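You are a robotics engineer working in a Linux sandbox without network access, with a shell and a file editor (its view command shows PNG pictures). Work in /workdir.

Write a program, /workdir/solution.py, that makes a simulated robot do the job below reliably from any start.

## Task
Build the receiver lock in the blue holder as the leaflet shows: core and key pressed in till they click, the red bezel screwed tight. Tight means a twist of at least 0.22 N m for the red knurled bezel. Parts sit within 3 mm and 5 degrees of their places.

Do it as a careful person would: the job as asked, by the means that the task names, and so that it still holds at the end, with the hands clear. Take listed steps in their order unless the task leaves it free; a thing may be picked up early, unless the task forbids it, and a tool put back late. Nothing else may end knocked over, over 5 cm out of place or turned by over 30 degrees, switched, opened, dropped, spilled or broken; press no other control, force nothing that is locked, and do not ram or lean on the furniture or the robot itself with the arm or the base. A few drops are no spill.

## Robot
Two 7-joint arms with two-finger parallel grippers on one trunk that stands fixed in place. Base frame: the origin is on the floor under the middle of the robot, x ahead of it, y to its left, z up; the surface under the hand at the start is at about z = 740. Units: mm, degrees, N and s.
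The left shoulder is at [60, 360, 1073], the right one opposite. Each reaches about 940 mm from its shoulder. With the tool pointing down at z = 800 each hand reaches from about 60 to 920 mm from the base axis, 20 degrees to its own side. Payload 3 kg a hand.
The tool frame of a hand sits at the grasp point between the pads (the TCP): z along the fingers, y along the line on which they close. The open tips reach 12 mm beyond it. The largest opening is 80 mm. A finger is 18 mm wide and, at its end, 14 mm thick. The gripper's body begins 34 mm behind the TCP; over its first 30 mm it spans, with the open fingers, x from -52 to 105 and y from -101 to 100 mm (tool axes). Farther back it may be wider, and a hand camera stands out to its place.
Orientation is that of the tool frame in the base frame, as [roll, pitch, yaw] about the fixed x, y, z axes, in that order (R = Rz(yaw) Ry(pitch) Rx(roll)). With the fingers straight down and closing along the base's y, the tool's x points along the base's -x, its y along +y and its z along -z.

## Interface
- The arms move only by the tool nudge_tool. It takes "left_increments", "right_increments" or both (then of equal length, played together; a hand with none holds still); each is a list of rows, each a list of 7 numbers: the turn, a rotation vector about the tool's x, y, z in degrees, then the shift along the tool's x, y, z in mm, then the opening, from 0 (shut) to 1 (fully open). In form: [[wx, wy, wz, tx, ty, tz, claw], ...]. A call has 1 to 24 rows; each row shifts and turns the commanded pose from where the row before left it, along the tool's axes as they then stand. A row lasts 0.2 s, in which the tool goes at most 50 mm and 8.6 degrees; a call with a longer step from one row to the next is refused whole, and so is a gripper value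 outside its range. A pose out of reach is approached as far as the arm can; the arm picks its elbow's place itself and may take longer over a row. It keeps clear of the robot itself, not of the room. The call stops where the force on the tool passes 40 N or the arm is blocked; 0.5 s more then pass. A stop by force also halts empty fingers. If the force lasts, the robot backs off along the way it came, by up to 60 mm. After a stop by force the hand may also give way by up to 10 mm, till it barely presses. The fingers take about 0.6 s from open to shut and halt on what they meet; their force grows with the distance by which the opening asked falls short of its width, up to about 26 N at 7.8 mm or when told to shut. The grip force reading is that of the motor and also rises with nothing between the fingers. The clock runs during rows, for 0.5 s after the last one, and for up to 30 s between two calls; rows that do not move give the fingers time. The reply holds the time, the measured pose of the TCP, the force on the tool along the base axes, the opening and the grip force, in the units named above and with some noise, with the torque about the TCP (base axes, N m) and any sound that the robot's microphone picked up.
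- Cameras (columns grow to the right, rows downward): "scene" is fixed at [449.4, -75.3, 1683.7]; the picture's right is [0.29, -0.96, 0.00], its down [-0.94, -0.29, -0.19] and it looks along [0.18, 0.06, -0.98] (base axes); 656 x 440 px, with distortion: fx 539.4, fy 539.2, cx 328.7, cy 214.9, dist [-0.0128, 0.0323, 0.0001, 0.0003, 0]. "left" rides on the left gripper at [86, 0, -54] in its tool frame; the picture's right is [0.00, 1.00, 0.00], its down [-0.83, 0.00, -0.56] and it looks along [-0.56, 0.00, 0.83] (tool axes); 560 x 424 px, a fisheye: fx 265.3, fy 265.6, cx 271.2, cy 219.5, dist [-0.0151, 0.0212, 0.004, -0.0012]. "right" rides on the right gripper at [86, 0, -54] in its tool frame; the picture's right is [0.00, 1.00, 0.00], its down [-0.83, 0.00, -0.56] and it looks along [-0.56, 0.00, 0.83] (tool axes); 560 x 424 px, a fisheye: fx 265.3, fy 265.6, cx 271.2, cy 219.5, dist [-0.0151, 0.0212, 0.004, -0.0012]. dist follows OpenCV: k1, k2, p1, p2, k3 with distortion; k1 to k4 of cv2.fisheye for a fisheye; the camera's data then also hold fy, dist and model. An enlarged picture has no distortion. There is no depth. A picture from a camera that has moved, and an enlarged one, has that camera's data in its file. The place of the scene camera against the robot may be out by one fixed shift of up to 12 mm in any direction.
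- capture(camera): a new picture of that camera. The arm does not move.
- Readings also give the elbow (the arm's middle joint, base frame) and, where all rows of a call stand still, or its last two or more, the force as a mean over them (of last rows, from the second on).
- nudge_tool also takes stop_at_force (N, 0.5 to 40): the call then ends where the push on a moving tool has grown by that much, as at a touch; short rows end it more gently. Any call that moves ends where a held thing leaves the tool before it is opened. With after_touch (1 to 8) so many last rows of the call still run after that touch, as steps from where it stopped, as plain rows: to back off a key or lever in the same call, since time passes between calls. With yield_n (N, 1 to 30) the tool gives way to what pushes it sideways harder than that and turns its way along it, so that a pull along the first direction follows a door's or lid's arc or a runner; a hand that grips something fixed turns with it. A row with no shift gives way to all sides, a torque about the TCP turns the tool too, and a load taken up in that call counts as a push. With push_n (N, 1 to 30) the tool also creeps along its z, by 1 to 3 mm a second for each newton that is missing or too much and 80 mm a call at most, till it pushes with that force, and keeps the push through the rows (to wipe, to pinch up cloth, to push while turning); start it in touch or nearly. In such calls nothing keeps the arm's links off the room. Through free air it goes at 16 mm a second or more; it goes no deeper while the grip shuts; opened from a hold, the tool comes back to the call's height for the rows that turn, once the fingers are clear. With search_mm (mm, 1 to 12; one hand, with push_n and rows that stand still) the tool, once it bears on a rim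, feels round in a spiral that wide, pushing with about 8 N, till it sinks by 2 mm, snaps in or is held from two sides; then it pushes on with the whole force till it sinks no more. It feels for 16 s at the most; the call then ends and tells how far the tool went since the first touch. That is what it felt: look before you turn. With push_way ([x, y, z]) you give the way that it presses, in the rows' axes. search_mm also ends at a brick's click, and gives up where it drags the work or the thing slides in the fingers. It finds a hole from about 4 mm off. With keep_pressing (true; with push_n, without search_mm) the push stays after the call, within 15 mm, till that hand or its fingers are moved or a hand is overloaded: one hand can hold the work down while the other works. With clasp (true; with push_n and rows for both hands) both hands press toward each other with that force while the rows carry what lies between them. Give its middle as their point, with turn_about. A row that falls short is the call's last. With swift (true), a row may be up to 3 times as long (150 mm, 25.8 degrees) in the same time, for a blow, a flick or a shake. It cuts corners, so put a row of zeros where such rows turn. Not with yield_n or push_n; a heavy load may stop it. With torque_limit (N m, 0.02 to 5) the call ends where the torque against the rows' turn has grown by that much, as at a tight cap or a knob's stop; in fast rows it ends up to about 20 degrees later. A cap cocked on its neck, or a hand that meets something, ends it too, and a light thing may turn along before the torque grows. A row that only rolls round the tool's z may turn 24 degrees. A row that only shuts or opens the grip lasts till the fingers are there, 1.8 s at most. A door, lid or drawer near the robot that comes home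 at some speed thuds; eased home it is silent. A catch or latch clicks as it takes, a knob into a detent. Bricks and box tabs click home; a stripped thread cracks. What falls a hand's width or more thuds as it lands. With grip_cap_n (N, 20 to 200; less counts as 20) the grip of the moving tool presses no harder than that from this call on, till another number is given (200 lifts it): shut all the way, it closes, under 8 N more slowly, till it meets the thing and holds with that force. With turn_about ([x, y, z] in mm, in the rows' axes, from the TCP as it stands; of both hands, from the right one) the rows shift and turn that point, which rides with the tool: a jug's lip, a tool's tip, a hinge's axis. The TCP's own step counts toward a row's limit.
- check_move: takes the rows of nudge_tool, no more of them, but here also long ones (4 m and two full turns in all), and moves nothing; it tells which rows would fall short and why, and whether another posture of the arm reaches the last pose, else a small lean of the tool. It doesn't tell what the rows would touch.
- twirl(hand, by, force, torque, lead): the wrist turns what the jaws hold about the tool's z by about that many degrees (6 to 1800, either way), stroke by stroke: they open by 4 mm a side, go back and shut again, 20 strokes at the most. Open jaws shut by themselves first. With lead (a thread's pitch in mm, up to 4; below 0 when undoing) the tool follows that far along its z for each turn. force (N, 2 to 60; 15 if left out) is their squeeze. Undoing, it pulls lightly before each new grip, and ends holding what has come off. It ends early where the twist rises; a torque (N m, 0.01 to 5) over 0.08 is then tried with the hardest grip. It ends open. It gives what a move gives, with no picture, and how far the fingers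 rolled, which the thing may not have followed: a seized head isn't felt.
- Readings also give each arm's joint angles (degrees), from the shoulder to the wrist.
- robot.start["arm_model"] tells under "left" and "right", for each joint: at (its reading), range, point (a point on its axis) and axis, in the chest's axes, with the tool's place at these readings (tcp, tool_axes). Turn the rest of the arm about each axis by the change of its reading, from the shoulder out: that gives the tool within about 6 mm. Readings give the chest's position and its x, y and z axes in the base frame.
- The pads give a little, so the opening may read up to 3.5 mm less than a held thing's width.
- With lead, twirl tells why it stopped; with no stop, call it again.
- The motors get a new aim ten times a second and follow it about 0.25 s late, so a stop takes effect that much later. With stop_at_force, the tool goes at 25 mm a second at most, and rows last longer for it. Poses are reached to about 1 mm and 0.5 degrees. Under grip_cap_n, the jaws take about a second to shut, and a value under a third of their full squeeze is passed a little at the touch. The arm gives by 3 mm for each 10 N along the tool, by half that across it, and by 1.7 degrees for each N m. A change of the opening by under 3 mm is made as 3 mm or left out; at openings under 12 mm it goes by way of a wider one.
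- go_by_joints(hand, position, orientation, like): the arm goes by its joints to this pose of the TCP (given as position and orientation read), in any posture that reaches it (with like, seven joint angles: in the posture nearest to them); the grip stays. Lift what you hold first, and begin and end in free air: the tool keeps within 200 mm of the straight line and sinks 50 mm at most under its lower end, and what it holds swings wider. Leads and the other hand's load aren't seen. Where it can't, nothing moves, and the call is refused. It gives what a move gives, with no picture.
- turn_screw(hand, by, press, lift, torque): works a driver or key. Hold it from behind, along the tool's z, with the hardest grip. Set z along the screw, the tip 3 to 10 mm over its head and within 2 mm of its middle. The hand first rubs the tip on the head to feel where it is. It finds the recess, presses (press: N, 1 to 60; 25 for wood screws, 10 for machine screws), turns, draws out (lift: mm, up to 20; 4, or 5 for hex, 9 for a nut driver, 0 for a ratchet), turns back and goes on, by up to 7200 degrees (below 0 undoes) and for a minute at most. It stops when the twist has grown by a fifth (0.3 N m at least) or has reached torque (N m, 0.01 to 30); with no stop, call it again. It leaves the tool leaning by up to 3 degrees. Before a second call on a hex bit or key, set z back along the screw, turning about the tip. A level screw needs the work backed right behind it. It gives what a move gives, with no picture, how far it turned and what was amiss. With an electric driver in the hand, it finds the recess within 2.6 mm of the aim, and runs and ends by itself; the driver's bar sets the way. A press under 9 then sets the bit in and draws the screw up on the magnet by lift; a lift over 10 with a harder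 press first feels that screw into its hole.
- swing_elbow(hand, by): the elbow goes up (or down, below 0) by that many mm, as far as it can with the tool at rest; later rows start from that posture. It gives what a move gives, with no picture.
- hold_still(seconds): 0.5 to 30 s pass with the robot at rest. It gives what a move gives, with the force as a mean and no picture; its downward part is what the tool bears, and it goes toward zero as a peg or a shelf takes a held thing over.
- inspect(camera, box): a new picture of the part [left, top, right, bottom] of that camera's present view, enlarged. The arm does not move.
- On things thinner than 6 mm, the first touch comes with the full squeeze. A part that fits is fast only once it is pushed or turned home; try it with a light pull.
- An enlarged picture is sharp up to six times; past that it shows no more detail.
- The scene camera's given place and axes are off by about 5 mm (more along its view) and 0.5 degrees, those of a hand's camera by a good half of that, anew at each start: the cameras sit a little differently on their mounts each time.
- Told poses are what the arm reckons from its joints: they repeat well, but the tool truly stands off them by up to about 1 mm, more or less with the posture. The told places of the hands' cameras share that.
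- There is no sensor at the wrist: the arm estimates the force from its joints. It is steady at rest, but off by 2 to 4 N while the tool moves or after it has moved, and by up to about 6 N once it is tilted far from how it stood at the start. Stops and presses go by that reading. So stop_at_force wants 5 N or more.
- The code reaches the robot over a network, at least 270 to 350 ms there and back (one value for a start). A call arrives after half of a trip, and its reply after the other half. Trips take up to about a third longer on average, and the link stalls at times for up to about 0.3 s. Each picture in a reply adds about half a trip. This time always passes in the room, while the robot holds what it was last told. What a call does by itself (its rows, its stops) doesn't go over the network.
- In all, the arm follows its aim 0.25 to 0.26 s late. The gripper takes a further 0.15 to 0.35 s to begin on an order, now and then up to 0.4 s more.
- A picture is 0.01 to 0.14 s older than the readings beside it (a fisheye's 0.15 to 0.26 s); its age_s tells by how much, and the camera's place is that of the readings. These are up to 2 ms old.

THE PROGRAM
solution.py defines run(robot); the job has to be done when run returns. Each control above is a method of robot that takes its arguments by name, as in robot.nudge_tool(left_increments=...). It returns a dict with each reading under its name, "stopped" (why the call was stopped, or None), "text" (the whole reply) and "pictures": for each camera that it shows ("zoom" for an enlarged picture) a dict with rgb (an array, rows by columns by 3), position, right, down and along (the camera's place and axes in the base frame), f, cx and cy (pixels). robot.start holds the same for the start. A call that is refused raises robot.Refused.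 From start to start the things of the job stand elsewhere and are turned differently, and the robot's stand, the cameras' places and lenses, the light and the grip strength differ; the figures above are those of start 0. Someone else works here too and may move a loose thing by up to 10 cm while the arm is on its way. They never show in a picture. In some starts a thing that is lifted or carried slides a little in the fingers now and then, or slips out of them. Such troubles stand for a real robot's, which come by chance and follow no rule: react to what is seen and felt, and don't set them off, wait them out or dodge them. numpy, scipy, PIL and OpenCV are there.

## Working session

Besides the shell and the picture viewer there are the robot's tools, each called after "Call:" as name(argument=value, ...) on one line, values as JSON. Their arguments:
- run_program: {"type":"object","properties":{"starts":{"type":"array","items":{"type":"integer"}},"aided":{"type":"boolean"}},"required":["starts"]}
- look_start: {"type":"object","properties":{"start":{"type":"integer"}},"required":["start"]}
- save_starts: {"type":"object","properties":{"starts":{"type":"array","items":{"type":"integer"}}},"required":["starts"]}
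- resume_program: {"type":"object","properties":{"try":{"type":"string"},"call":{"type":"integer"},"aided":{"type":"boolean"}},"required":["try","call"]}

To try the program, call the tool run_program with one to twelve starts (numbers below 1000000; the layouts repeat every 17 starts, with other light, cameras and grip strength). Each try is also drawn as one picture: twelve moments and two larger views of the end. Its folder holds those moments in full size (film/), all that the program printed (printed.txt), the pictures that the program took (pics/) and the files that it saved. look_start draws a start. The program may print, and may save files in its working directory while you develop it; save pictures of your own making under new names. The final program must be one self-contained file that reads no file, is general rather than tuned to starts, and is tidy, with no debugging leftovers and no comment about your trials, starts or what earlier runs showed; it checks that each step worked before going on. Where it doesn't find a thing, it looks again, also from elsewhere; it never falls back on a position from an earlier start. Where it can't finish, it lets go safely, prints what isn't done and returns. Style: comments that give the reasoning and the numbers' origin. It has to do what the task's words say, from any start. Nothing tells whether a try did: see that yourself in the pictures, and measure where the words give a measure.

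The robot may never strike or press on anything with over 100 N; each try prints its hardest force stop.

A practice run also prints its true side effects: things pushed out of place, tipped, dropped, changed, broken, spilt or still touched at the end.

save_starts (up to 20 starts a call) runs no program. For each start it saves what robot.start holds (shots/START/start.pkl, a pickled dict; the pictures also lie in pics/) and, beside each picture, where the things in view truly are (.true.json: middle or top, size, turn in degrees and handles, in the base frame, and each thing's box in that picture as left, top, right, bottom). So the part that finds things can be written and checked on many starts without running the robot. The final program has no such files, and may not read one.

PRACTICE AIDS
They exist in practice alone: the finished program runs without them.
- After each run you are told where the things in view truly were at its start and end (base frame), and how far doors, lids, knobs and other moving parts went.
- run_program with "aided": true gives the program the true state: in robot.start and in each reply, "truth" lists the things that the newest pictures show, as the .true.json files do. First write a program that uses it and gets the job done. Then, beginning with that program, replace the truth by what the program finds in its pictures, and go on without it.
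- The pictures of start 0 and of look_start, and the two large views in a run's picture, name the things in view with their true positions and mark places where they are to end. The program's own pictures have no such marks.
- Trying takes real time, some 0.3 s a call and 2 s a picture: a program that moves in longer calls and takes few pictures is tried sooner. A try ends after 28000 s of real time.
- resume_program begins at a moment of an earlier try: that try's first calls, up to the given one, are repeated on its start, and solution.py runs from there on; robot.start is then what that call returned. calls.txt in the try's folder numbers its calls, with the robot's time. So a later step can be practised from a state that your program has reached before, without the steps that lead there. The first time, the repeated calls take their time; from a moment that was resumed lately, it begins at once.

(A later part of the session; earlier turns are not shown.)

```bash
cd /workdir && ls -la dev runs && wc -l dev/*.py
```

```text
dev:
total 140
drwxr-xr-x 3 agent agent  4096 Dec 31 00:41 .
drwxr-xr-x 7 agent agent  4096 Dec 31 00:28 ..
drwxr-xr-x 2 agent agent  4096 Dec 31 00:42 __pycache__
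-rw-r--r-- 1 agent agent   209 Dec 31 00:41 build.py
-rw-r--r-- 1 agent agent  3233 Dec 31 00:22 lib0.py
-rw-r--r-- 1 agent agent 42068 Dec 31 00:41 main.py
-rw-r--r-- 1 agent agent   808 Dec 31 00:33 meas.py
-rw-r--r-- 1 agent agent  4484 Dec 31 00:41 models_dev.py
-rw-r--r-- 1 agent agent   823 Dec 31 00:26 mont.py
-rw-r--r-- 1 agent agent 12993 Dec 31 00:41 p1_geometry.py
-rw-r--r-- 1 agent agent  4257 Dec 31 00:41 p2_models.py
-rw-r--r-- 1 agent agent  8065 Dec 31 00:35 p3_vision.py
-rw-r--r-- 1 agent agent 16747 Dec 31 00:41 p5_arm.py
-rw-r--r-- 1 agent agent  1270 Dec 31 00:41 rec.py
-rw-r--r-- 1 agent agent  2100 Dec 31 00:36 t1.py

runs:
total 44
drwxr-xr-x 11 agent agent 4096 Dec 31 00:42 .
drwxr-xr-x  7 agent agent 4096 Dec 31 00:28 ..
drwxr-xr-x  3 agent agent 4096 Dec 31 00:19 002_start1
drwxr-xr-x  4 agent agent 4096 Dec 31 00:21 003_start12
drwxr-xr-x  4 agent agent 4096 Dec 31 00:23 004_start12
drwxr-xr-x  4 agent agent 4096 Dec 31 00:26 005_start12
drwxr-xr-x  4 agent agent 4096 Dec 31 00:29 006_start29
drwxr-xr-x  4 agent agent 4096 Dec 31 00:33 007_start6
drwxr-xr-x  4 agent agent 4096 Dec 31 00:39 008_start6
drwxr-xr-x  4 agent agent 4096 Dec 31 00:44 009_start5
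drwxr-xr-x  4 agent agent 4096 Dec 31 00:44 009_start8
    4 dev/build.py
   63 dev/lib0.py
  887 dev/main.py
   15 dev/meas.py
   67 dev/models_dev.py
   16 dev/mont.py
  295 dev/p1_geometry.py
   95 dev/p2_models.py
  163 dev/p3_vision.py
  328 dev/p5_arm.py
   30 dev/rec.py
   36 dev/t1.py
 1999 total
```

```bash
cd /workdir && cat dev/p1_geometry.py dev/p2_models.py
```

```text
import math
from functools import cached_property

import cv2
import numpy as np
from scipy.ndimage import map_coordinates
from scipy.optimize import least_squares
from scipy.spatial.transform import Rotation

# ----------------------------------------------------------------------------
# Poses: 4 x 4 matrices, in mm and degrees
# ----------------------------------------------------------------------------

X, Y, Z = np.eye(3)


def unit(v):
    v = np.asarray(v, float)
    return v / (np.linalg.norm(v, axis=-1, keepdims=True) + 1e-12)


def shift(x=0.0, y=0.0, z=0.0):
    pose = np.eye(4)
    pose[:3, 3] = x, y, z
    return pose


def turn(axis, degrees):
    pose = np.eye(4)
    pose[:3, :3] = cv2.Rodrigues(np.radians(degrees) * np.asarray(axis, float))[0]
    return pose


def frame(x, y, z, origin=(0, 0, 0)):
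    pose = np.eye(4)
    pose[:3] = np.stack([x, y, z, origin], axis=1)
    return pose


def inverse(pose):
    back = np.eye(4)
    back[:3, :3] = pose[:3, :3].T
    back[:3, 3] = -pose[:3, :3].T @ pose[:3, 3]
    return back


def apply(pose, points):
    return np.asarray(points, float) @ pose[:3, :3].T + pose[:3, 3]


def turn_of(pose):
    """The pose's rotation vector, in degrees."""
    return Rotation.from_matrix(pose[:3, :3]).as_rotvec(degrees=True)


def angle_between(a, b):
    return math.degrees(math.acos(np.clip(unit(a) @ unit(b), -1, 1)))


def heading(v):
    return math.degrees(math.atan2(v[1], v[0]))


def wrap(degrees, period=360.0):
    return (degrees + period / 2) % period - period / 2


def about(point, motion):
    """The motion, made about a point instead of the origin."""
    return shift(*point) @ motion @ shift(*-np.asarray(point, float))


def twist(step):
    """The motion for six numbers: a rotation vector in radians and a shift."""
    return shift(*step[3:]) @ turn(step[:3], math.degrees(1))


# ----------------------------------------------------------------------------
# Shapes: they give edges to match in pictures and distances to keep clear of
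# ----------------------------------------------------------------------------

CONVEX, CONCAVE, SMOOTH, ALWAYS = range(4)


def rectangle(x0, x1, y0, y1, radius=0.0):
    if not radius:
        return [(x0, y0), (x1, y0), (x1, y1), (x0, y1)]
    centres = rectangle(x0 + radius, x1 - radius, y0 + radius, y1 - radius)
    return [(x + radius * math.cos(a), y + radius * math.sin(a))
            for k, (x, y) in enumerate(centres)
            for a in np.radians(180 + 90 * k + np.linspace(0, 90, 5))]


def stations(length, spacing):
    """Fractions of a length, about one spacing apart and clear of its ends."""
    count = max(1, round(length / spacing))
    return (np.arange(count) + 0.5) / count


class Solid:
    """An anticlockwise outline, drawn out over a span of z or, with no span, turned about z.

    A cut is taken away from the other solids of its shape. A blunt solid has no edges to go by.
    """

    def __init__(self, outline, span=None, pose=np.eye(4), cut=False, blunt=False):
        self.outline, self.span = np.array(outline, float), span
        self.pose, self.cut, self.blunt = pose, cut, blunt
        self.sides = np.roll(self.outline, -1, axis=0) - self.outline
        self.normals = unit(self.sides[:, ::-1] * [1, -1])
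        (x0, y0), (x1, y1) = self.outline.min(axis=0), self.outline.max(axis=0)
        limits = ((x0, x1), (y0, y1), span) if span else ((-x1, x1), (-x1, x1), (y0, y1))
        corners = apply(pose, np.stack(np.meshgrid(*limits), axis=-1).reshape(-1, 3))
        self.low, self.high = corners.min(axis=0), corners.max(axis=0)

    @cached_property
    def table(self):
        """Signed distance to the outline on a grid that reaches 15 mm beyond it."""
        low, high = self.outline.min(axis=0) - 15, self.outline.max(axis=0) + 15
        cell = max(0.2, (high - low).max() / 250)
        grid = np.stack(np.meshgrid(*[np.arange(a, b, cell) for a, b in zip(low, high)],
                                    indexing="ij"), axis=-1)
        nearest, inside = np.full(grid.shape[:2], 1e9), np.zeros(grid.shape[:2], bool)
        for start, side in zip(self.outline, self.sides):
            offset = grid - start
            if side[1]:
                part = offset[..., 1] / side[1]
                within = (offset[..., 1] >= 0) != (offset[..., 1] >= side[1])
                inside ^= within & (offset[..., 0] < part * side[0])
            if self.span or start[0] or side[0]:  # the axis of a turned solid is no surface
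                foot = np.clip(offset @ side / (side @ side), 0, 1)[..., None] * side
                nearest = np.minimum(nearest, np.linalg.norm(offset - foot, axis=-1))
        return low, cell, np.where(inside, -nearest, nearest)

    def distance(self, points):
        local = apply(inverse(self.pose), points).T
        flat = local[:2] if self.span else np.stack([np.hypot(local[0], local[1]), local[2]])
        low, cell, table = self.table
        index = (flat - low[:, None]) / cell
        held = np.clip(index, 0, np.array(table.shape)[:, None] - 1)
        distance = map_coordinates(table, held, order=1) + cell * np.hypot(*(index - held))
        if not self.span:
            return distance
        ends = np.maximum(self.span[0] - local[2], local[2] - self.span[1])
        return np.where((distance > 0) & (ends > 0), np.hypot(distance, ends),
                        np.maximum(distance, ends))

    def edges(self, spacing):
        """Rows of point, direction, the normals of the two faces that meet there, and kind."""
        rows = []
        for k, (corner, side) in enumerate(zip(self.outline, self.sides)):
            before, after = self.normals[k - 1], self.normals[k]
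            kind = CONVEX if before @ side < 0 else CONCAVE
            if self.span:
                z0, z1 = self.span
                kind = SMOOTH if before @ after > 0.9 else kind
                for s in stations(z1 - z0, spacing):
                    rows.append([*corner, z0 + s * (z1 - z0), *Z, *before, 0, *after, 0, kind])
                for s in stations(np.linalg.norm(side), spacing):
                    for z, face in ((z0, -Z), (z1, Z)):
                        rows.append([*(corner + s * side), z, *unit(side), 0, *after, 0, *face,
                                     CONVEX])
            elif corner[0] > 0:
                for a in 2 * np.pi * stations(2 * np.pi * corner[0], spacing):
                    c, s = math.cos(a), math.sin(a)
                    rows.append([v for r, z in (corner,) for v in (r * c, r * s, z)] + [-s, c, 0]
                                + [v for r, z in (before, after) for v in (r * c, r * s, z)]
                                + [kind])
        rows = np.array(rows)
        rows[:, :12] = (rows[:, :12].reshape(-1, 3) @ self.pose[:3, :3].T).reshape(-1, 12)
        rows[:, :3] += self.pose[:3, 3]
        if self.cut:
            rows[:, 12] = ALWAYS
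        return rows

    def meridian(self, spacing):
        """Rows of point, direction and normal along the outline."""
        return np.array([[*(corner + s * side), *unit(side), *normal]
                         for corner, side, normal in zip(self.outline, self.sides, self.normals)
                         for s in stations(np.linalg.norm(side), spacing)])

    def skin(self, spacing):
        """Points spread over the surface, corners included."""
        rim = np.vstack([self.outline, self.meridian(spacing)[:, :2]])
        if self.span:
            levels = np.linspace(*self.span, 2 + int((self.span[1] - self.span[0]) / spacing))
            grid = np.stack(np.meshgrid(*[a + (b - a) * stations(b - a, spacing) for a, b in
                                          zip(rim.min(axis=0), rim.max(axis=0))]), axis=-1)
            points = [(*p, z) for p in rim for z in levels]
            points += [(*p, z) for p in grid.reshape(-1, 2) for z in self.span]
        else:
            points = [(r * math.cos(a), r * math.sin(a), z) for r, z in rim
                      for a in 2 * np.pi * stations(2 * np.pi * r, spacing)]
        points = apply(self.pose, points)
        return points[np.abs(self.distance(points)) < 0.05 * spacing + 0.1]


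def block(x0, x1, y0, y1, z0, z1, radius=0.0, **more):
    return Solid(rectangle(x0, x1, y0, y1, radius), (z0, z1), **more)


class Shape:
    """Solids less cuts. The spacing is that of the edge points and sets the detail."""

    def __init__(self, solids, spacing=0.8):
        self.solids, self.spacing = solids, spacing
        self.low = np.min([s.low for s in solids if not s.cut], axis=0)
        self.high = np.max([s.high for s in solids if not s.cut], axis=0)
        self.middle = (self.low + self.high) / 2
        self.radius = np.linalg.norm(self.high - self.low) / 2

    def distance(self, points):
        distance = np.min([s.distance(points) for s in self.solids if not s.cut], axis=0)
        for solid in self.solids:
            if solid.cut:
                distance = np.maximum(distance, -solid.distance(points))
        return distance

    def on_surface(self, points):
        return np.abs(self.distance(points)) < 0.3

    @cached_property
    def skin(self):
        points = np.vstack([s.skin(2.5 * self.spacing) for s in self.solids if not s.cut])
        return points[self.on_surface(points)]

    @cached_property
    def creases(self):
        rows = np.vstack([s.edges(self.spacing) for s in self.solids if not s.blunt])
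        points = rows[:, :3]
        # Where two solids join flush, or a cut runs out into the air, nothing is to be seen:
        # there the distance is the same on both sides of the line, across it and in depth.
        across = [rows[:, 6:9], rows[:, 9:12]]
        bend = sum(self.distance(points + 0.7 * n) + self.distance(points - 0.7 * n)
                   - 2 * self.distance(points) for n in across)
        sharp = (np.abs(bend) > 0.08) | (rows[:, 12] == SMOOTH)
        return rows[self.on_surface(points) & sharp]

    @cached_property
    def flanks(self):
        """The outer faces of the turned solids, whose contours depend on the viewpoint."""
        rows = [s.meridian(self.spacing) for s in self.solids if not s.span and not s.cut]
        rows = np.vstack(rows) if rows else np.zeros((0, 6))
        return rows[rows[:, 4] > 0.1]

    @cached_property
    def voxels(self):
        """What is solid, shrunk so far that a grazing line of sight passes."""
        cell = 0.4 * self.spacing
        solid = np.zeros(np.ceil((self.high - self.low) / cell).astype(int) + 1, bool)
        for part in sorted(self.solids, key=lambda s: s.cut):
            first = np.maximum((part.low - self.low) / cell - 1, 0).astype(int)
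            last = np.minimum((part.high - self.low) / cell + 2, solid.shape).astype(int)
            box = tuple(slice(a, b) for a, b in zip(first, last))
            depth = -part.distance(np.mgrid[box].reshape(3, -1).T * cell + self.low)
            depth = depth.reshape(last - first)
            if part.cut:
                solid[box] &= depth < -0.8 * cell
            else:
                solid[box] |= depth > 0.8 * cell
        return cell, solid

    def hides(self, points, eye):
        """Whether this shape lies between each point and the eye."""
        rays = unit(eye - points) + 1e-9
        a, b = (self.low - points) / rays, (self.high - points) / rays
        enter = np.maximum(np.minimum(a, b).max(axis=1), 0)
        leave = np.maximum(a, b).min(axis=1)
        hidden, crossing = np.zeros(len(points), bool), enter < leave
        if crossing.any():
            cell, solid = self.voxels
            enter, leave = enter[crossing, None], leave[crossing, None]
            count = min(60, 2 + int((leave - enter).max() / self.spacing))
            along = enter + (leave - enter) * stations(count, 1) ** 1.3
            samples = points[crossing, None] + along[..., None] * rays[crossing, None]
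            index = np.rint((samples - self.low) / cell).astype(int)
            hidden[crossing] = solid[index[..., 0], index[..., 1], index[..., 2]].any(axis=1)
        return hidden

    def edges_from(self, eye):
        """Points and directions of the edges and contours that show from there."""
        rows = self.creases
        sight = eye - rows[:, :3]
        facing = sum((sight * rows[:, k:k + 3]).sum(axis=1) > 0 for k in (6, 9))
        shown = np.choose(rows[:, 12].astype(int), [facing > 0, facing == 2, facing == 1, True])
        found = [rows[shown, :6]]
        r, z, dr, dz, nr, nz = self.flanks.T
        cosine = (r - nz * (eye[2] - z) / nr) / max(math.hypot(eye[0], eye[1]), 1e-6)
        for side in (-1, 1):
            a = math.atan2(eye[1], eye[0]) + side * np.arccos(np.clip(cosine, -1, 1))
            c, s = np.cos(a), np.sin(a)
            found.append(np.stack([r * c, r * s, z, dr * c, dr * s, dz], 1)[np.abs(cosine) < 1])
        found = np.vstack(found)
        found = found[~self.hides(found[:, :3], eye)]
        return found[:, :3], found[:, 3:]
# ----------------------------------------------------------------------------
# The things, in mm, as measured in enlarged pictures taken from several sides.
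# A part's z is its axis, pointing up as it is built in; its x lies along the holder.
# ----------------------------------------------------------------------------

TABLE_Z = 740.0
TABLE = shift(z=TABLE_Z)
ALONG_X = frame(Y, Z, X)  # for outlines in y and z
ALONG_Y = frame(X, Z, -Y)  # for outlines in x and z


def both_sides(half):
    """An outline from its right half, which runs upward."""
    return half + [(-x, y) for x, y in reversed(half) if x]


def v_rest(x):
    return Solid(both_sides([(15.1, 15), (15.1, 31.8), (12.1, 31.8), (0, 19.5)]),
                 (x - 3.1, x + 3.1), ALONG_X)


POCKET_X = -57.5
PLATE = block(-102.5, 102.5, -45, 45, 0, 15, blunt=True)
HOLDER = Shape([
    PLATE, block(-81.55, -33.45, -21.05, 21.05, 15, 19.5),
    Solid([(POCKET_X + x, y) for x, y in [
        (24.05, 10.25), (24.05, 21.05), (-24.05, 21.05), (-24.05, -21.05), (24.05, -21.05),
        (24.05, -10.25), (18.7, -10.25), (18.7, -15.7), (-18.7, -15.7), (-18.7, 15.7),
        (18.7, 15.7), (18.7, 10.25)]], (19.5, 30)),
    v_rest(1.55), v_rest(45.55), block(48.65, 98.7, -7.1, 7.1, 15, 18.5)], spacing=1.5)

BOARD = Shape([
    block(-120, 120, -110, 110, 0, 9),
    block(60, 90, -77, -53, 9, 23), block(62, 88, -3, 23, 9, 21), block(-35, -9, -3, 23, 9, 15),
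    block(5, 11, 64, 92, 9, 24), block(-50, -44, 64, 92, 9, 24)], spacing=2.5)

LEAFLET = Shape([Solid([(-96.5, 0), (96.5, 0), (38, 265)], (-210, 210), ALONG_X)], spacing=6)

SHELL = Shape([
    block(-18, 18, -15, 15, 0, 24, radius=4),
    Solid([(10.2, 24), (14.5, 24), (14.5, 49.2), (13.7, 50), (13, 50), (13, 59.4), (12.4, 60),
           (11.2, 60), (10.2, 59)]),
    Solid([(0, -18), (6, -18), (6, 18), (0, 18)], pose=shift(z=11) @ ALONG_X, cut=True),
    block(-2.5, 2.5, 9.8, 12.95, 56, 60.1, cut=True),
    block(-2.5, 2.5, -12.95, -9.8, 56, 60.1, cut=True)])

PIN = Shape([Solid([
    (0, 0), (3, 0), (5, 2.5), (5, 7.5), (3.2, 8), (3.2, 17), (5, 17), (5, 30), (7, 30), (8, 31),
    (8, 122), (12, 122), (12, 128.5), (10.5, 130), (0, 130)])], spacing=1.0)

PLUNGER = Shape([Solid([
    (0, 0), (3.2, 0), (3.2, 5), (9, 5), (9.8, 5.8), (9.8, 18.4), (9.2, 19), (0, 19)])])

BARREL = Shape([
    Solid([(6.6, 0), (8.7, 0), (9.7, 1), (9.7, 26), (7.4, 26), (6.6, 25.2)]),
    block(-2, 2, 9.4, 12.4, 22, 26), block(-2, 2, -12.4, -9.4, 22, 26),
    block(6.2, 9.7, -2, 2, 22.5, 26.1, cut=True), block(-9.7, -6.2, -2, 2, 22.5, 26.1, cut=True)])

CORE = Shape([
    Solid([(0, 0), (4.8, 0), (6.25, 1.5), (6.25, 21), (9.5, 21), (9.5, 23), (7.5, 23),
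           (7.5, 31.2), (6.7, 32), (0, 32)]),
    block(6, 9, -1.5, 1.5, 18, 21), block(-9, -6, -1.5, 1.5, 18, 21),
    block(-4, 4, -1.5, 1.5, 26, 32, cut=True)])

BOOT = Shape([Solid([(15.2, 0), (17.5, 0), (17.5, 26), (15.2, 26)])])

BEZEL = Shape([Solid([
    (13.3, 0), (17.5, 0), (17.5, 13.8), (16.3, 15), (8.4, 15), (8.2, 10), (13.3, 10)])])

KEY = Shape([
    Solid(both_sides([(7, 26), (12, 31), (12, 48), (7, 53)]), (-3, 3), ALONG_Y),
    Solid(both_sides([(1, 0), (3.2, 3), (3.2, 23), (6.5, 23), (6.5, 26)]), (-1, 1), ALONG_Y)])

# The gripper, in the tool frame; one finger, with its pad's face at y = 0.
TIP_Z = 12.2
FINGER = Shape([
    block(-8.75, 8.75, 0, 9.7, -5.6, TIP_Z),
    Solid([(9.7, TIP_Z), (9.7, -6), (17.5, -22), (11, -23), (11, -34), (26, -34), (26, -22),
           (14.5, -5), (14.5, TIP_Z)], (-9.5, 9.5), ALONG_X, blunt=True)], spacing=1.2)
HAND = Shape([
    block(-19, 19, -101, 101, -108, -34), block(-52, -28, -17, 17, -80, -44),
    block(78, 111, -16, 16, -84, -46), block(19, 95, -8, 8, -98, -66),
    block(-30, 30, -90, 90, -160, -108), Solid([(0, -300), (46, -300), (46, -108), (0, -108)])],
    spacing=5)
MOUNT = shift(86, 0, -54) @ turn(Y, -34.22) @ turn(Z, 90)  # the hand's camera, as it is told
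DOWN = frame(-X, Y, -Z)  # fingers down, camera toward the robot


def finger_poses(tool, opening):
    return [tool @ side @ shift(y=opening / 2) for side in (np.eye(4), turn(Z, 180))]


def pad_pair(opening):
    pad = FINGER.solids[0]
    return Shape([Solid(pad.outline, pad.span, pose) for pose in finger_poses(np.eye(4), opening)])
```

```bash
cd /workdir && cat dev/p3_vision.py dev/p5_arm.py
```

```text
# ----------------------------------------------------------------------------
# Pictures, and fitting a shape's edges to them
# ----------------------------------------------------------------------------


def camera_pose(picture):
    axes = frame(picture["right"], picture["down"], picture["along"], picture["position"])
    axes[:3, :3] = Rotation.from_matrix(axes[:3, :3]).as_matrix()
    return axes


def pixels(lens, local):
    """Where points, given in the camera's axes, appear in its picture."""
    x, y, z = np.moveaxis(np.asarray(local, float), -1, 0)
    if lens.get("model") == "fisheye":
        r = np.hypot(x, y) + 1e-9
        angle = np.arctan2(r, z)
        scale = angle * np.polyval([*lens["dist"][::-1], 1], angle ** 2) / r
    else:
        scale = 1 / np.maximum(z, 1e-3)
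    return np.stack([lens["cx"] + lens["f"] * x * scale,
                     lens["cy"] + lens.get("fy", lens["f"]) * y * scale], axis=-1)


def sample(image, places, outside=0):
    places = np.clip(places, -1e4, 1e4).astype(np.float32)
    return cv2.remap(image, places[..., 0], places[..., 1], cv2.INTER_LINEAR,
                     borderValue=(outside,) * 3)


def gradient_tensor(image, blur):
    """Products of the colour gradient (xx, xy, yy), in units of what counts as an edge."""
    smooth = cv2.GaussianBlur(image.astype(np.float32), (0, 0), blur)
    gx, gy = (cv2.Sobel(smooth, cv2.CV_32F, k, 1 - k, scale=0.125) for k in (1, 0))
    tensor = np.stack([(a * b).mean(axis=2) for a, b in ((gx, gx), (gx, gy), (gy, gy))], axis=2)
    grain = math.sqrt(np.median(tensor[..., 0] + tensor[..., 2]))
    # A step of 4 % of the brightness counts, so that dark things get their due.
    level = 1.5 * grain + 0.04 * (smooth.mean(axis=2, keepdims=True) + 15) / (2.5 * blur)
    return tensor / level ** 2


def edge_strength(tensor, normals):
    """0 to 1 for an edge across the normal; edges over 30 degrees askew count nothing."""
    nx, ny = normals[..., 0], normals[..., 1]
    across = tensor[..., 0] * nx * nx + 2 * tensor[..., 1] * nx * ny + tensor[..., 2] * ny * ny
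    return np.maximum(4 * across - 3 * (tensor[..., 0] + tensor[..., 2]), 0)


class View:
    """A picture, the pose of its camera, and the (shape, pose) pairs that may hide things."""

    def __init__(self, picture, pose, screens=()):
        self.lens, self.rgb, self.pose, self.screens = picture, picture["rgb"], pose, list(screens)
        self.tensors = {}

    @property
    def eye(self):
        return self.pose[:3, 3]

    def project(self, points):
        return pixels(self.lens, apply(inverse(self.pose), points))

    def shows(self, points, screens=()):
        height, width = self.rgb.shape[:2]
        u, v = self.project(points).T
        shown = (u > 3) & (v > 3) & (u < width - 4) & (v < height - 4)
        for shape, pose in [*self.screens, *screens]:
            back = inverse(pose)
            shown[shown] = ~shape.hides(apply(back, points[shown]), apply(back, self.eye))
        return shown

    def edges_of(self, shape, pose, screens=()):
        """The shape's edge points and directions, in its own frame, that this picture shows."""
        points, directions = shape.edges_from(apply(inverse(pose), self.eye))
        shown = self.shows(apply(pose, points), screens)
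        return points[shown], directions[shown]

    def match(self, points, directions, reach):
        """For each edge point: the way across it, how far off (mm) an edge lies, how clearly."""
        sight = points - self.eye
        ways = np.cross(directions, unit(sight))
        seen_length = np.linalg.norm(ways, axis=1)
        ways = unit(ways)
        places = self.project(points)
        tangents = unit(self.project(points + directions) - places)
        normals = tangents[:, ::-1] * [1, -1]
        gain = ((self.project(points + ways) - places) * normals).sum(axis=1)  # pixels a mm
        stride = 2 ** max(0, math.ceil(math.log2(reach * np.median(np.abs(gain)) / 9)))
        if stride not in self.tensors:
            self.tensors[stride] = gradient_tensor(self.rgb, 0.4 + 0.7 * stride)
        offsets = stride * np.arange(-12.0, 13.0)
        tensor = sample(self.tensors[stride], places[:, None] + offsets[:, None] * normals[:, None])
        power = np.sqrt(edge_strength(tensor, normals[:, None]))
        left, middle, right = power[:, :-2], power[:, 1:-1], power[:, 2:]
        peaks = (middle > left) & (middle >= right)
        fraction = 0.5 * (right - left) / np.where(peaks, 2 * middle - left - right, 1e9)
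        gaps = (offsets[1:-1] + stride * fraction) / np.where(gain, gain, 1e-9)[:, None]
        merit = peaks * middle ** 2 / (middle ** 2 + 1) * np.exp(-(gaps / reach) ** 2)
        best = np.arange(len(points)), merit.argmax(axis=1)
        return ways, gaps[best], merit[best], seen_length


class Fit:
    """A pose with its evidence: the share of the edges found, and their length in mm."""

    def __init__(self, pose, share=0.0, length=0.0, weight=None, slips=()):
        self.pose, self.share, self.length = pose, share, length
        self.weight, self.slips = weight, slips

    @property
    def score(self):
        # Clutter alone matches about a third of any edges; only what is above that counts.
        return (self.share - 0.35) * self.length


def fit_shape(shape, pose, views, reach=2.0, finest=0.25, trust=(20.0, 10.0), axes=np.eye(3),
              slip=0.4, screens=()):
    """Move the pose till the shape's edges lie on the pictures' edges.

    The search narrows from reach to finest (mm). trust says how far the given pose may be
    out, in degrees and mm, each as one number or as one for each of the axes. Every view may
    slip by about so many mm, since the arm's true place is off by that, differently each time.
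    """
    first, count = pose, len(views)
    spread = np.concatenate([np.radians(np.broadcast_to(trust[0], 3)),
                             np.broadcast_to(trust[1], 3)])
    to_axes = np.kron(np.eye(2), axes.T) / spread[:, None]
    slips = np.zeros((count, 3))
    rounds = max(1, math.ceil(math.log(reach / finest) / math.log(1.5)) + 1)
    for k, width in enumerate([*np.geomspace(reach, finest, rounds), finest, finest]):
        if k % 3 == 0:
            shown = [view.edges_of(shape, pose, screens) for view in views]
        middle = apply(pose, shape.middle)
        blocks, gaps, merits, lengths = [], [], [], []
        for n, (view, (points, directions)) in enumerate(zip(views, shown)):
            if len(points) < 5:
                continue
            points = apply(pose, points)
            ways, gap, merit, length = view.match(points + slips[n], directions @ pose[:3, :3].T,
                                                  width)
            rows = np.zeros((len(points), 6 + 3 * count))
            rows[:, :3], rows[:, 3:6] = np.cross(points - middle, ways), ways
            rows[:, 6 + 3 * n:9 + 3 * n] = ways
            blocks.append(rows), gaps.append(gap), merits.append(merit), lengths.append(length)
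        if not blocks:
            return Fit(first)
        rows, gaps = np.vstack(blocks), np.concatenate(gaps)
        merits, lengths = np.concatenate(merits), np.concatenate(lengths)
        drift = np.concatenate([np.radians(turn_of(pose @ inverse(first))),
                                middle - apply(first, shape.middle)])
        prior = np.eye(6 + 3 * count) / slip ** 2
        prior[:6, :6] = to_axes.T @ to_axes
        pull = -prior @ np.concatenate([drift, slips.ravel()])
        step = np.zeros(len(prior))
        for _ in range(3):
            misfit = (gaps - rows @ step) / (0.5 * width)
            weights = merits * lengths / (1 + misfit ** 2) / width ** 2
            weight = rows.T @ (rows * weights[:, None])
            step = np.linalg.solve(weight + prior, rows.T @ (weights * gaps) + pull)
        pose = about(middle, twist(step[:6])) @ pose
        slips += step[6:].reshape(count, 3)
    return Fit(pose, merits @ lengths / lengths.sum(), shape.spacing * lengths.sum(),
               weight[:6, :6], slips)
# ----------------------------------------------------------------------------
# The arms
# ----------------------------------------------------------------------------

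FULL_OPENING = 80.0


class Trouble(Exception):
    """A step didn't go as planned; whoever catches this looks again and tries anew."""


class Kinematics:
    """An arm's joints, for many poses at a time."""

    def __init__(self, start, side):
        model = start["arm_model"][side]
        chest = frame(*start["chest axes"], start["chest position"])
        self.zero = np.array(model["at"])
        self.points = apply(chest, model["point"])
        self.axes = unit(np.array(model["axis"]) @ chest[:3, :3].T)
        self.tool = chest @ frame(*model["tool_axes"], model["tcp"])
        self.low, self.high = np.array(model["range"]).T + [[5], [-5]]
        self.low[3] = 36  # the arm is straight at 27 degrees, where it can't be steered

    def chain(self, joints):
        """Tool poses, and each joint's point and axis."""
        joints = np.atleast_2d(joints)
        link = np.tile(np.eye(4), (len(joints), 1, 1))
        points, axes = [], []
        for point, axis, angle in zip(self.points, self.axes, np.radians(joints - self.zero).T):
            points.append(link[:, :3, :3] @ point + link[:, :3, 3])
            axes.append(link[:, :3, :3] @ axis)
            link[:, :3, :3] = Rotation.from_rotvec(axes[-1] * angle[:, None]).as_matrix() \
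                @ link[:, :3, :3]
            link[:, :3, 3] = points[-1] - link[:, :3, :3] @ point
        return link @ self.tool, np.stack(points, axis=1), np.stack(axes, axis=1)

    def cramp(self, joints):
        """How far each joint is into the last 25 degrees of its range, signed, as a fraction."""
        return (np.maximum(joints - self.high + 25, 0) - np.maximum(self.low + 25 - joints, 0)) / 25

    def solve(self, poses):
        """Joint angles with the elbow up, and their strain, which is infinite out of reach."""
        poses = np.reshape(poses, (-1, 4, 4))
        joints = np.tile([0.0, 20, 0, 110, 0, 50, 0], (len(poses), 1))
        roll_middle = (self.low[6] + self.high[6]) / 2
        for k in range(45):
            tool, points, axes = self.chain(joints)
            askew = poses[:, :3, :3] @ tool[:, :3, :3].transpose(0, 2, 1)
            error = np.hstack([(poses[:, :3, 3] - tool[:, :3, 3]) / 300,
                               Rotation.from_matrix(askew).as_rotvec()])
            jacobian = np.concatenate([np.cross(axes, tool[:, None, :3, 3] - points) / 300, axes], 2)
            ease = -0.25 * self.cramp(joints) * (10 < k < 38)
            ease[:, 2] -= 0.15 * np.radians(joints[:, 2]) * (k < 38)
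            rest = error - (ease[:, None] @ jacobian)[:, 0]
            damped = jacobian.transpose(0, 2, 1) @ jacobian + 0.002 * np.eye(6)
            step = np.degrees(ease + (jacobian @ np.linalg.solve(damped, rest[..., None]))[..., 0])
            joints += step * np.minimum(1, 25 / (np.abs(step).max(axis=1, keepdims=True) + 1e-9))
            if k < 15:  # the wrist's roll may still go round the other way
                joints[:, 6] = roll_middle + wrap(joints[:, 6] - roll_middle)
                joints[:, :6] = np.clip(joints[:, :6], self.low[:6], self.high[:6])
            else:
                joints = np.clip(joints, self.low, self.high)
        strain = (self.cramp(joints) ** 2).sum(axis=1) + (joints[:, 2] / 90) ** 2
        return joints, np.where(np.abs(error).max(axis=1) < 0.003, strain, np.inf)

    def balls(self, joints):
        """Balls of 65 mm radius that cover wrist, forearm and elbow."""
        _, points, axes = self.chain(joints)
        elbow, wrist = points[:, 3], points[:, 5]
        return np.stack([wrist + 60 * axes[:, 5], wrist - 60 * axes[:, 5],
                         *[wrist + s * (elbow - wrist) for s in (0, 0.25, 0.5, 0.75, 1)]], axis=1)


def clearance(poses, points, things, limit=20.0):
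    """For each pose, how near the points carried by it come to the table or to the things."""
    poses = np.reshape(poses, (-1, 4, 4))
    nearest = np.minimum((poses[:, 2, :3] @ points.T).min(axis=1) + poses[:, 2, 3] - TABLE_Z, limit)
    middle = points.mean(axis=0)
    radius = np.linalg.norm(points - middle, axis=1).max()
    for shape, pose in things:
        relative = inverse(pose) @ poses
        centres = relative[:, :3, :3] @ middle + relative[:, :3, 3]
        outside = centres - np.clip(centres, shape.low, shape.high)
        near = np.flatnonzero(np.linalg.norm(outside, axis=1) < radius + limit)
        local = points @ relative[near, :3, :3].transpose(0, 2, 1) + relative[near, None, :3, 3]
        close = ((local > shape.low - limit) & (local < shape.high + limit)).all(axis=2)
        if close.any():
            np.minimum.at(nearest, near[np.nonzero(close)[0]], shape.distance(local[close]))
    return nearest


class Arm:
    """One arm with its gripper and camera. world maps names to the (shape, pose) of things."""

    def __init__(self, robot, side, world, readings):
        self.robot, self.side, self.world, self.readings = robot, side, world, readings
        self.kinematics = Kinematics(robot.start, side)
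        self.lens = robot.start["pictures"][side]
        self.mount = MOUNT
        self.claw = min(1.0, self.opening / FULL_OPENING)
        self.other = None
        self.held = None  # the shape and pose, in the tool frame, of what the fingers hold

    # -- readings

    @property
    def pose(self):
        pose = shift(*self.readings[self.side + "_position"])
        pose[:3, :3] = Rotation.from_euler("xyz", self.readings[self.side + "_orientation"],
                                           degrees=True).as_matrix()
        return pose

    @property
    def opening(self):
        return self.readings[self.side + "_opening"]

    @property
    def joints(self):
        return np.array(self.readings[self.side + "_joint angles"])

    @property
    def force(self):
        return np.array(self.readings[self.side + "_wrist_force"])

    def call(self, control, **arguments):
        try:
            reply = getattr(self.robot, control)(**arguments)
        except self.robot.Refused as refusal:
            raise Trouble(f"{control} was refused: {refusal}") from None
        self.readings.update(reply)
        return reply

    # -- room to move

    def fingers(self):
        return [(FINGER, pose) for pose in finger_poses(self.pose, self.opening)]

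    def outline(self):
        """The hand and its load as things in another's way."""
        load = [(self.held[0], self.pose @ self.held[1])] if self.held else []
        return [(HAND, self.pose), *self.fingers(), *load]

    def things(self, but=()):
        return [thing for name, thing in self.world.items() if name not in but]

    def room(self, poses, opening, but=(), load=None, others=None):
        """The least clearance of fingers, load and hand at each pose; the hand wants 5 mm more."""
        things = self.things(but) + (self.other.outline() if others is None else others)
        tips = [apply(pose, FINGER.skin) for pose in finger_poses(np.eye(4), opening)]
        if load:
            tips.append(apply(load[1], load[0].skin))
        return np.minimum(clearance(poses, np.vstack(tips), things),
                          clearance(poses, HAND.skin, things) - 5)

    def strain(self, poses):
        """Joint angles and their strain; that is infinite, too, where the links would touch."""
        joints, strain = self.kinematics.solve(poses)
        balls = self.kinematics.balls(joints)
        gap = balls[..., 2].min(axis=1) - TABLE_Z
        if "leaflet" in self.world:
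            shape, pose = self.world["leaflet"]
            gaps = shape.distance(apply(inverse(pose), balls.reshape(-1, 3)))
            gap = np.minimum(gap, gaps.reshape(len(joints), -1).min(axis=1))
        return joints, np.where(gap > 80, strain, np.inf)

    # -- moving

    def rows_along(self, poses, stride=48.0):
        """Rows of nudge_tool from here through the poses, none over the limits of a row."""
        rows, here = [], self.pose
        for pose in poses:
            step = inverse(here) @ pose
            spin = turn_of(step)
            count = math.ceil(max(np.linalg.norm(step[:3, 3]) / stride,
                                  np.linalg.norm(spin) / 8.3, 1e-9))
            for k in range(count):
                way = turn(spin, k / count)[:3, :3].T @ step[:3, 3]
                rows.append([*(spin / count), *(way / count), self.claw])
            here = pose
        return rows

    def still(self, count=1):
        return [[0.0] * 6 + [self.claw]] * count

    def nudge(self, rows, **options):
        """Play the rows; the reply is that of the last call, or of the one that was stopped."""
        for k in range(0, len(rows), 24):
            part = [[float(v) for v in row] for row in rows[k:k + 24]]
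            reply = self.call("nudge_tool", **{self.side + "_increments": part}, **options)
            if reply["stopped"]:
                break
        return reply

    def miss(self, goal):
        """How far the tool is from the goal, in mm; a degree counts as one."""
        step = inverse(goal) @ self.pose
        return max(np.linalg.norm(step[:3, 3]), np.linalg.norm(turn_of(step)))

    def move(self, *poses, within=2.5, stride=48.0):
        """Go straight through the poses.

        The joints stick by half a mm, so a close tolerance takes a few corrections. The still
        row at the end lets the arm come to rest before its pose is read.
        """
        goal = poses[-1]
        for _ in range(4):
            stopped = self.nudge(self.rows_along(poses, stride) + self.still())["stopped"]
            if stopped:
                raise Trouble(stopped)
            if self.miss(goal) < within or self.miss(goal) > 15:
                break
            poses = [goal]
        if self.miss(goal) > max(within, 2.5):
            raise Trouble(f"the {self.side} hand fell {self.miss(goal):.0f} mm short")

    def travel(self, goal):
        """Go to a pose in free air by the shortest way that is clear."""
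        joints, strain = self.strain(goal)
        if strain[0] == np.inf:
            raise Trouble(f"the {self.side} hand can't reach that pose")
        start = self.pose
        # Turning as the joints would on their direct way keeps the wrist off its stops.
        count = 2 + int(np.abs(joints[0] - self.joints).max() / 6)
        fractions = np.linspace(0, 1, count)
        attitudes = self.kinematics.chain(self.joints + fractions[:, None] * (joints - self.joints))[0]
        attitudes[0], attitudes[-1] = start, goal
        if np.linalg.norm(turn_of(inverse(start) @ goal)) < 60 and abs(joints[0, 6] - self.joints[6]) < 120:
            attitudes = np.array([start @ turn(turn_of(inverse(start) @ goal), s) for s in fractions])
        ends = self.room([start, goal], self.opening, load=self.held)
        for lift, back in ((0, 0), (30, 0), (70, 0), (70, 70), (130, 0), (130, 130), (220, 200)):
            a, b = start[:3, 3] + [-back, 0, lift], goal[:3, 3] + [-back, 0, lift]
            a[2] = b[2] = max(a[2], b[2]) if lift > 100 else a[2]
            b[2] = b[2] if lift > 100 else goal[2, 3] + lift
            attitudes[:, :3, 3] = a + fractions[:, None] * (b - a)
            route = [start, shift(z=min(lift, 30)) @ start, *attitudes, shift(z=min(lift, 30)) @ goal, goal]
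            dense = np.array([shift(*(s * (q[:3, 3] - p[:3, 3]))) @ p
                              for p, q in zip(route, route[1:])
                              for s in stations(np.linalg.norm(q[:3, 3] - p[:3, 3]), 12)])
            # Near its ends the way can't have more room than the ends have.
            away = [np.linalg.norm(dense[:, :3, 3] - end[:3, 3], axis=1) for end in (start, goal)]
            wanted = np.minimum(12, np.minimum(ends[0] + 0.15 * away[0], ends[1] + 0.15 * away[1]) - 1)
            if (self.room(dense, self.opening, load=self.held) >= wanted).all():
                return self.move(*[q for p, q in zip(route, route[1:]) if not np.allclose(p, q)] or [goal])
        raise Trouble(f"no clear way for the {self.side} hand")

    def park(self):
        """Wait high at the robot's side, clear of the work and of the other arm."""
        spot = shift(400, 480 if self.side == "left" else -480, 1050) @ DOWN
        if self.miss(spot) > 10:
            self.travel(spot)

    def set_opening(self, opening):
        self.claw = float(np.clip(opening / FULL_OPENING, 0, 1))
        return self.nudge(self.still(2))

    # -- looking

    def photograph(self, point, radius, screens=()):
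        """An enlarged picture of what lies within the radius of the point."""
        local = apply(inverse(self.pose @ self.mount), point)
        u, v = pixels(self.lens, local)
        half = self.lens["f"] * math.atan2(radius, np.linalg.norm(local))
        height, width = self.lens["rgb"].shape[:2]
        box = np.clip([u - half, v - half, u + half, v + half], 0, [width, height] * 2)
        picture = self.call("inspect", camera=self.side, box=[int(b) for b in box])["pictures"]["zoom"]
        # The picture tells the attitude more finely; the position is to agree with the tool's.
        tool = camera_pose(picture) @ inverse(MOUNT)
        tool[:3, 3] = self.pose[:3, 3]
        view = View(picture, tool @ self.mount, self.fingers() + self.other.outline() + list(screens))
        view.tool = tool
        return view

    def viewpoints(self, point, distance, sight=-Z, yaws=range(-180, 180, 30)):
        """Reachable, clear tool poses that show the point about along the sight, best first."""
        poses, costs = [], []
        for yaw in yaws:
            for lean in (-12, 0, 15, 30):
                attitude = turn(Z, yaw) @ DOWN @ turn(Y, -lean)
                # Between these angles from the tool's z, neither fingers nor frame get in the way.
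                wanted = attitude[:3, :3].T @ unit(sight)
                down = np.clip(math.degrees(math.atan2(-wanted[0], wanted[2])), 5, 36)
                aside = np.clip(math.degrees(math.asin(wanted[1])), -22, 22)
                line = (attitude @ turn(Y, -down) @ turn(X, -aside))[:3, 2]
                poses.append(shift(*(point - distance * line - apply(attitude, MOUNT[:3, 3]))) @ attitude)
                costs.append((angle_between(line, sight) / 12) ** 2 + (lean / 40) ** 2)
        poses = np.array(poses)
        joints, strain = self.strain(poses)
        costs = costs + strain + np.abs(joints - self.joints).max(axis=1) / 90
        costs[self.room(poses, self.opening, load=self.held) < 12] = np.inf
        return [poses[k] for k in np.argsort(costs) if costs[k] < np.inf]

    def face(self, point, distance, sight=-Z, **options):
        """Bring the camera to where it sees the point from about that far and along the sight."""
        trouble = Trouble(f"the {self.side} camera can't be brought there")
        for pose in self.viewpoints(point, distance, sight, **options)[:3]:
            try:
                return self.travel(pose)
            except Trouble as error:
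                trouble = error
        raise trouble

    def calibrate(self, sightings):
        """Find how the camera sits on the hand.

        A sighting is (shape, fit, view, place). The place is where the shape is in the tool
        frame, or None for the one thing at rest that the other sightings show.
        """
        rest = next((fit.pose for _, fit, _, place in sightings if place is None), np.eye(4))

        def misfits(unknowns):
            mount = MOUNT @ twist(unknowns[:6])
            found = [unknowns[:6] / ([0.005] * 3 + [2.5] * 3), unknowns[6:] / 100]
            for shape, fit, view, place in sightings:
                seen = view.tool @ mount @ inverse(view.pose) @ fit.pose
                true = rest @ twist(unknowns[6:]) if place is None else view.tool @ place
                error = np.concatenate([np.radians(turn_of(seen @ inverse(true))),
                                        apply(seen, shape.middle) - apply(true, shape.middle)])
                # Between postures the arm's reckoning errs by some 0.08 degrees and 0.25 mm.
                sway = ([0.0014] * 3 + [0.25] * 3) if place is None else ([0.001] * 3 + [0.05] * 3)
                spread = 4 * np.linalg.inv(fit.weight + 1e-6 * np.eye(6)) + np.diag(sway) ** 2
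                found.append(np.linalg.solve(np.linalg.cholesky(spread), error))
            return np.concatenate(found)

        unknowns = least_squares(misfits, np.zeros(12), loss="soft_l1", f_scale=2.0,
                                 x_scale=([0.005] * 3 + [1] * 3) * 2).x
        self.mount = MOUNT @ twist(unknowns[:6])
        return rest @ twist(unknowns[6:])
```

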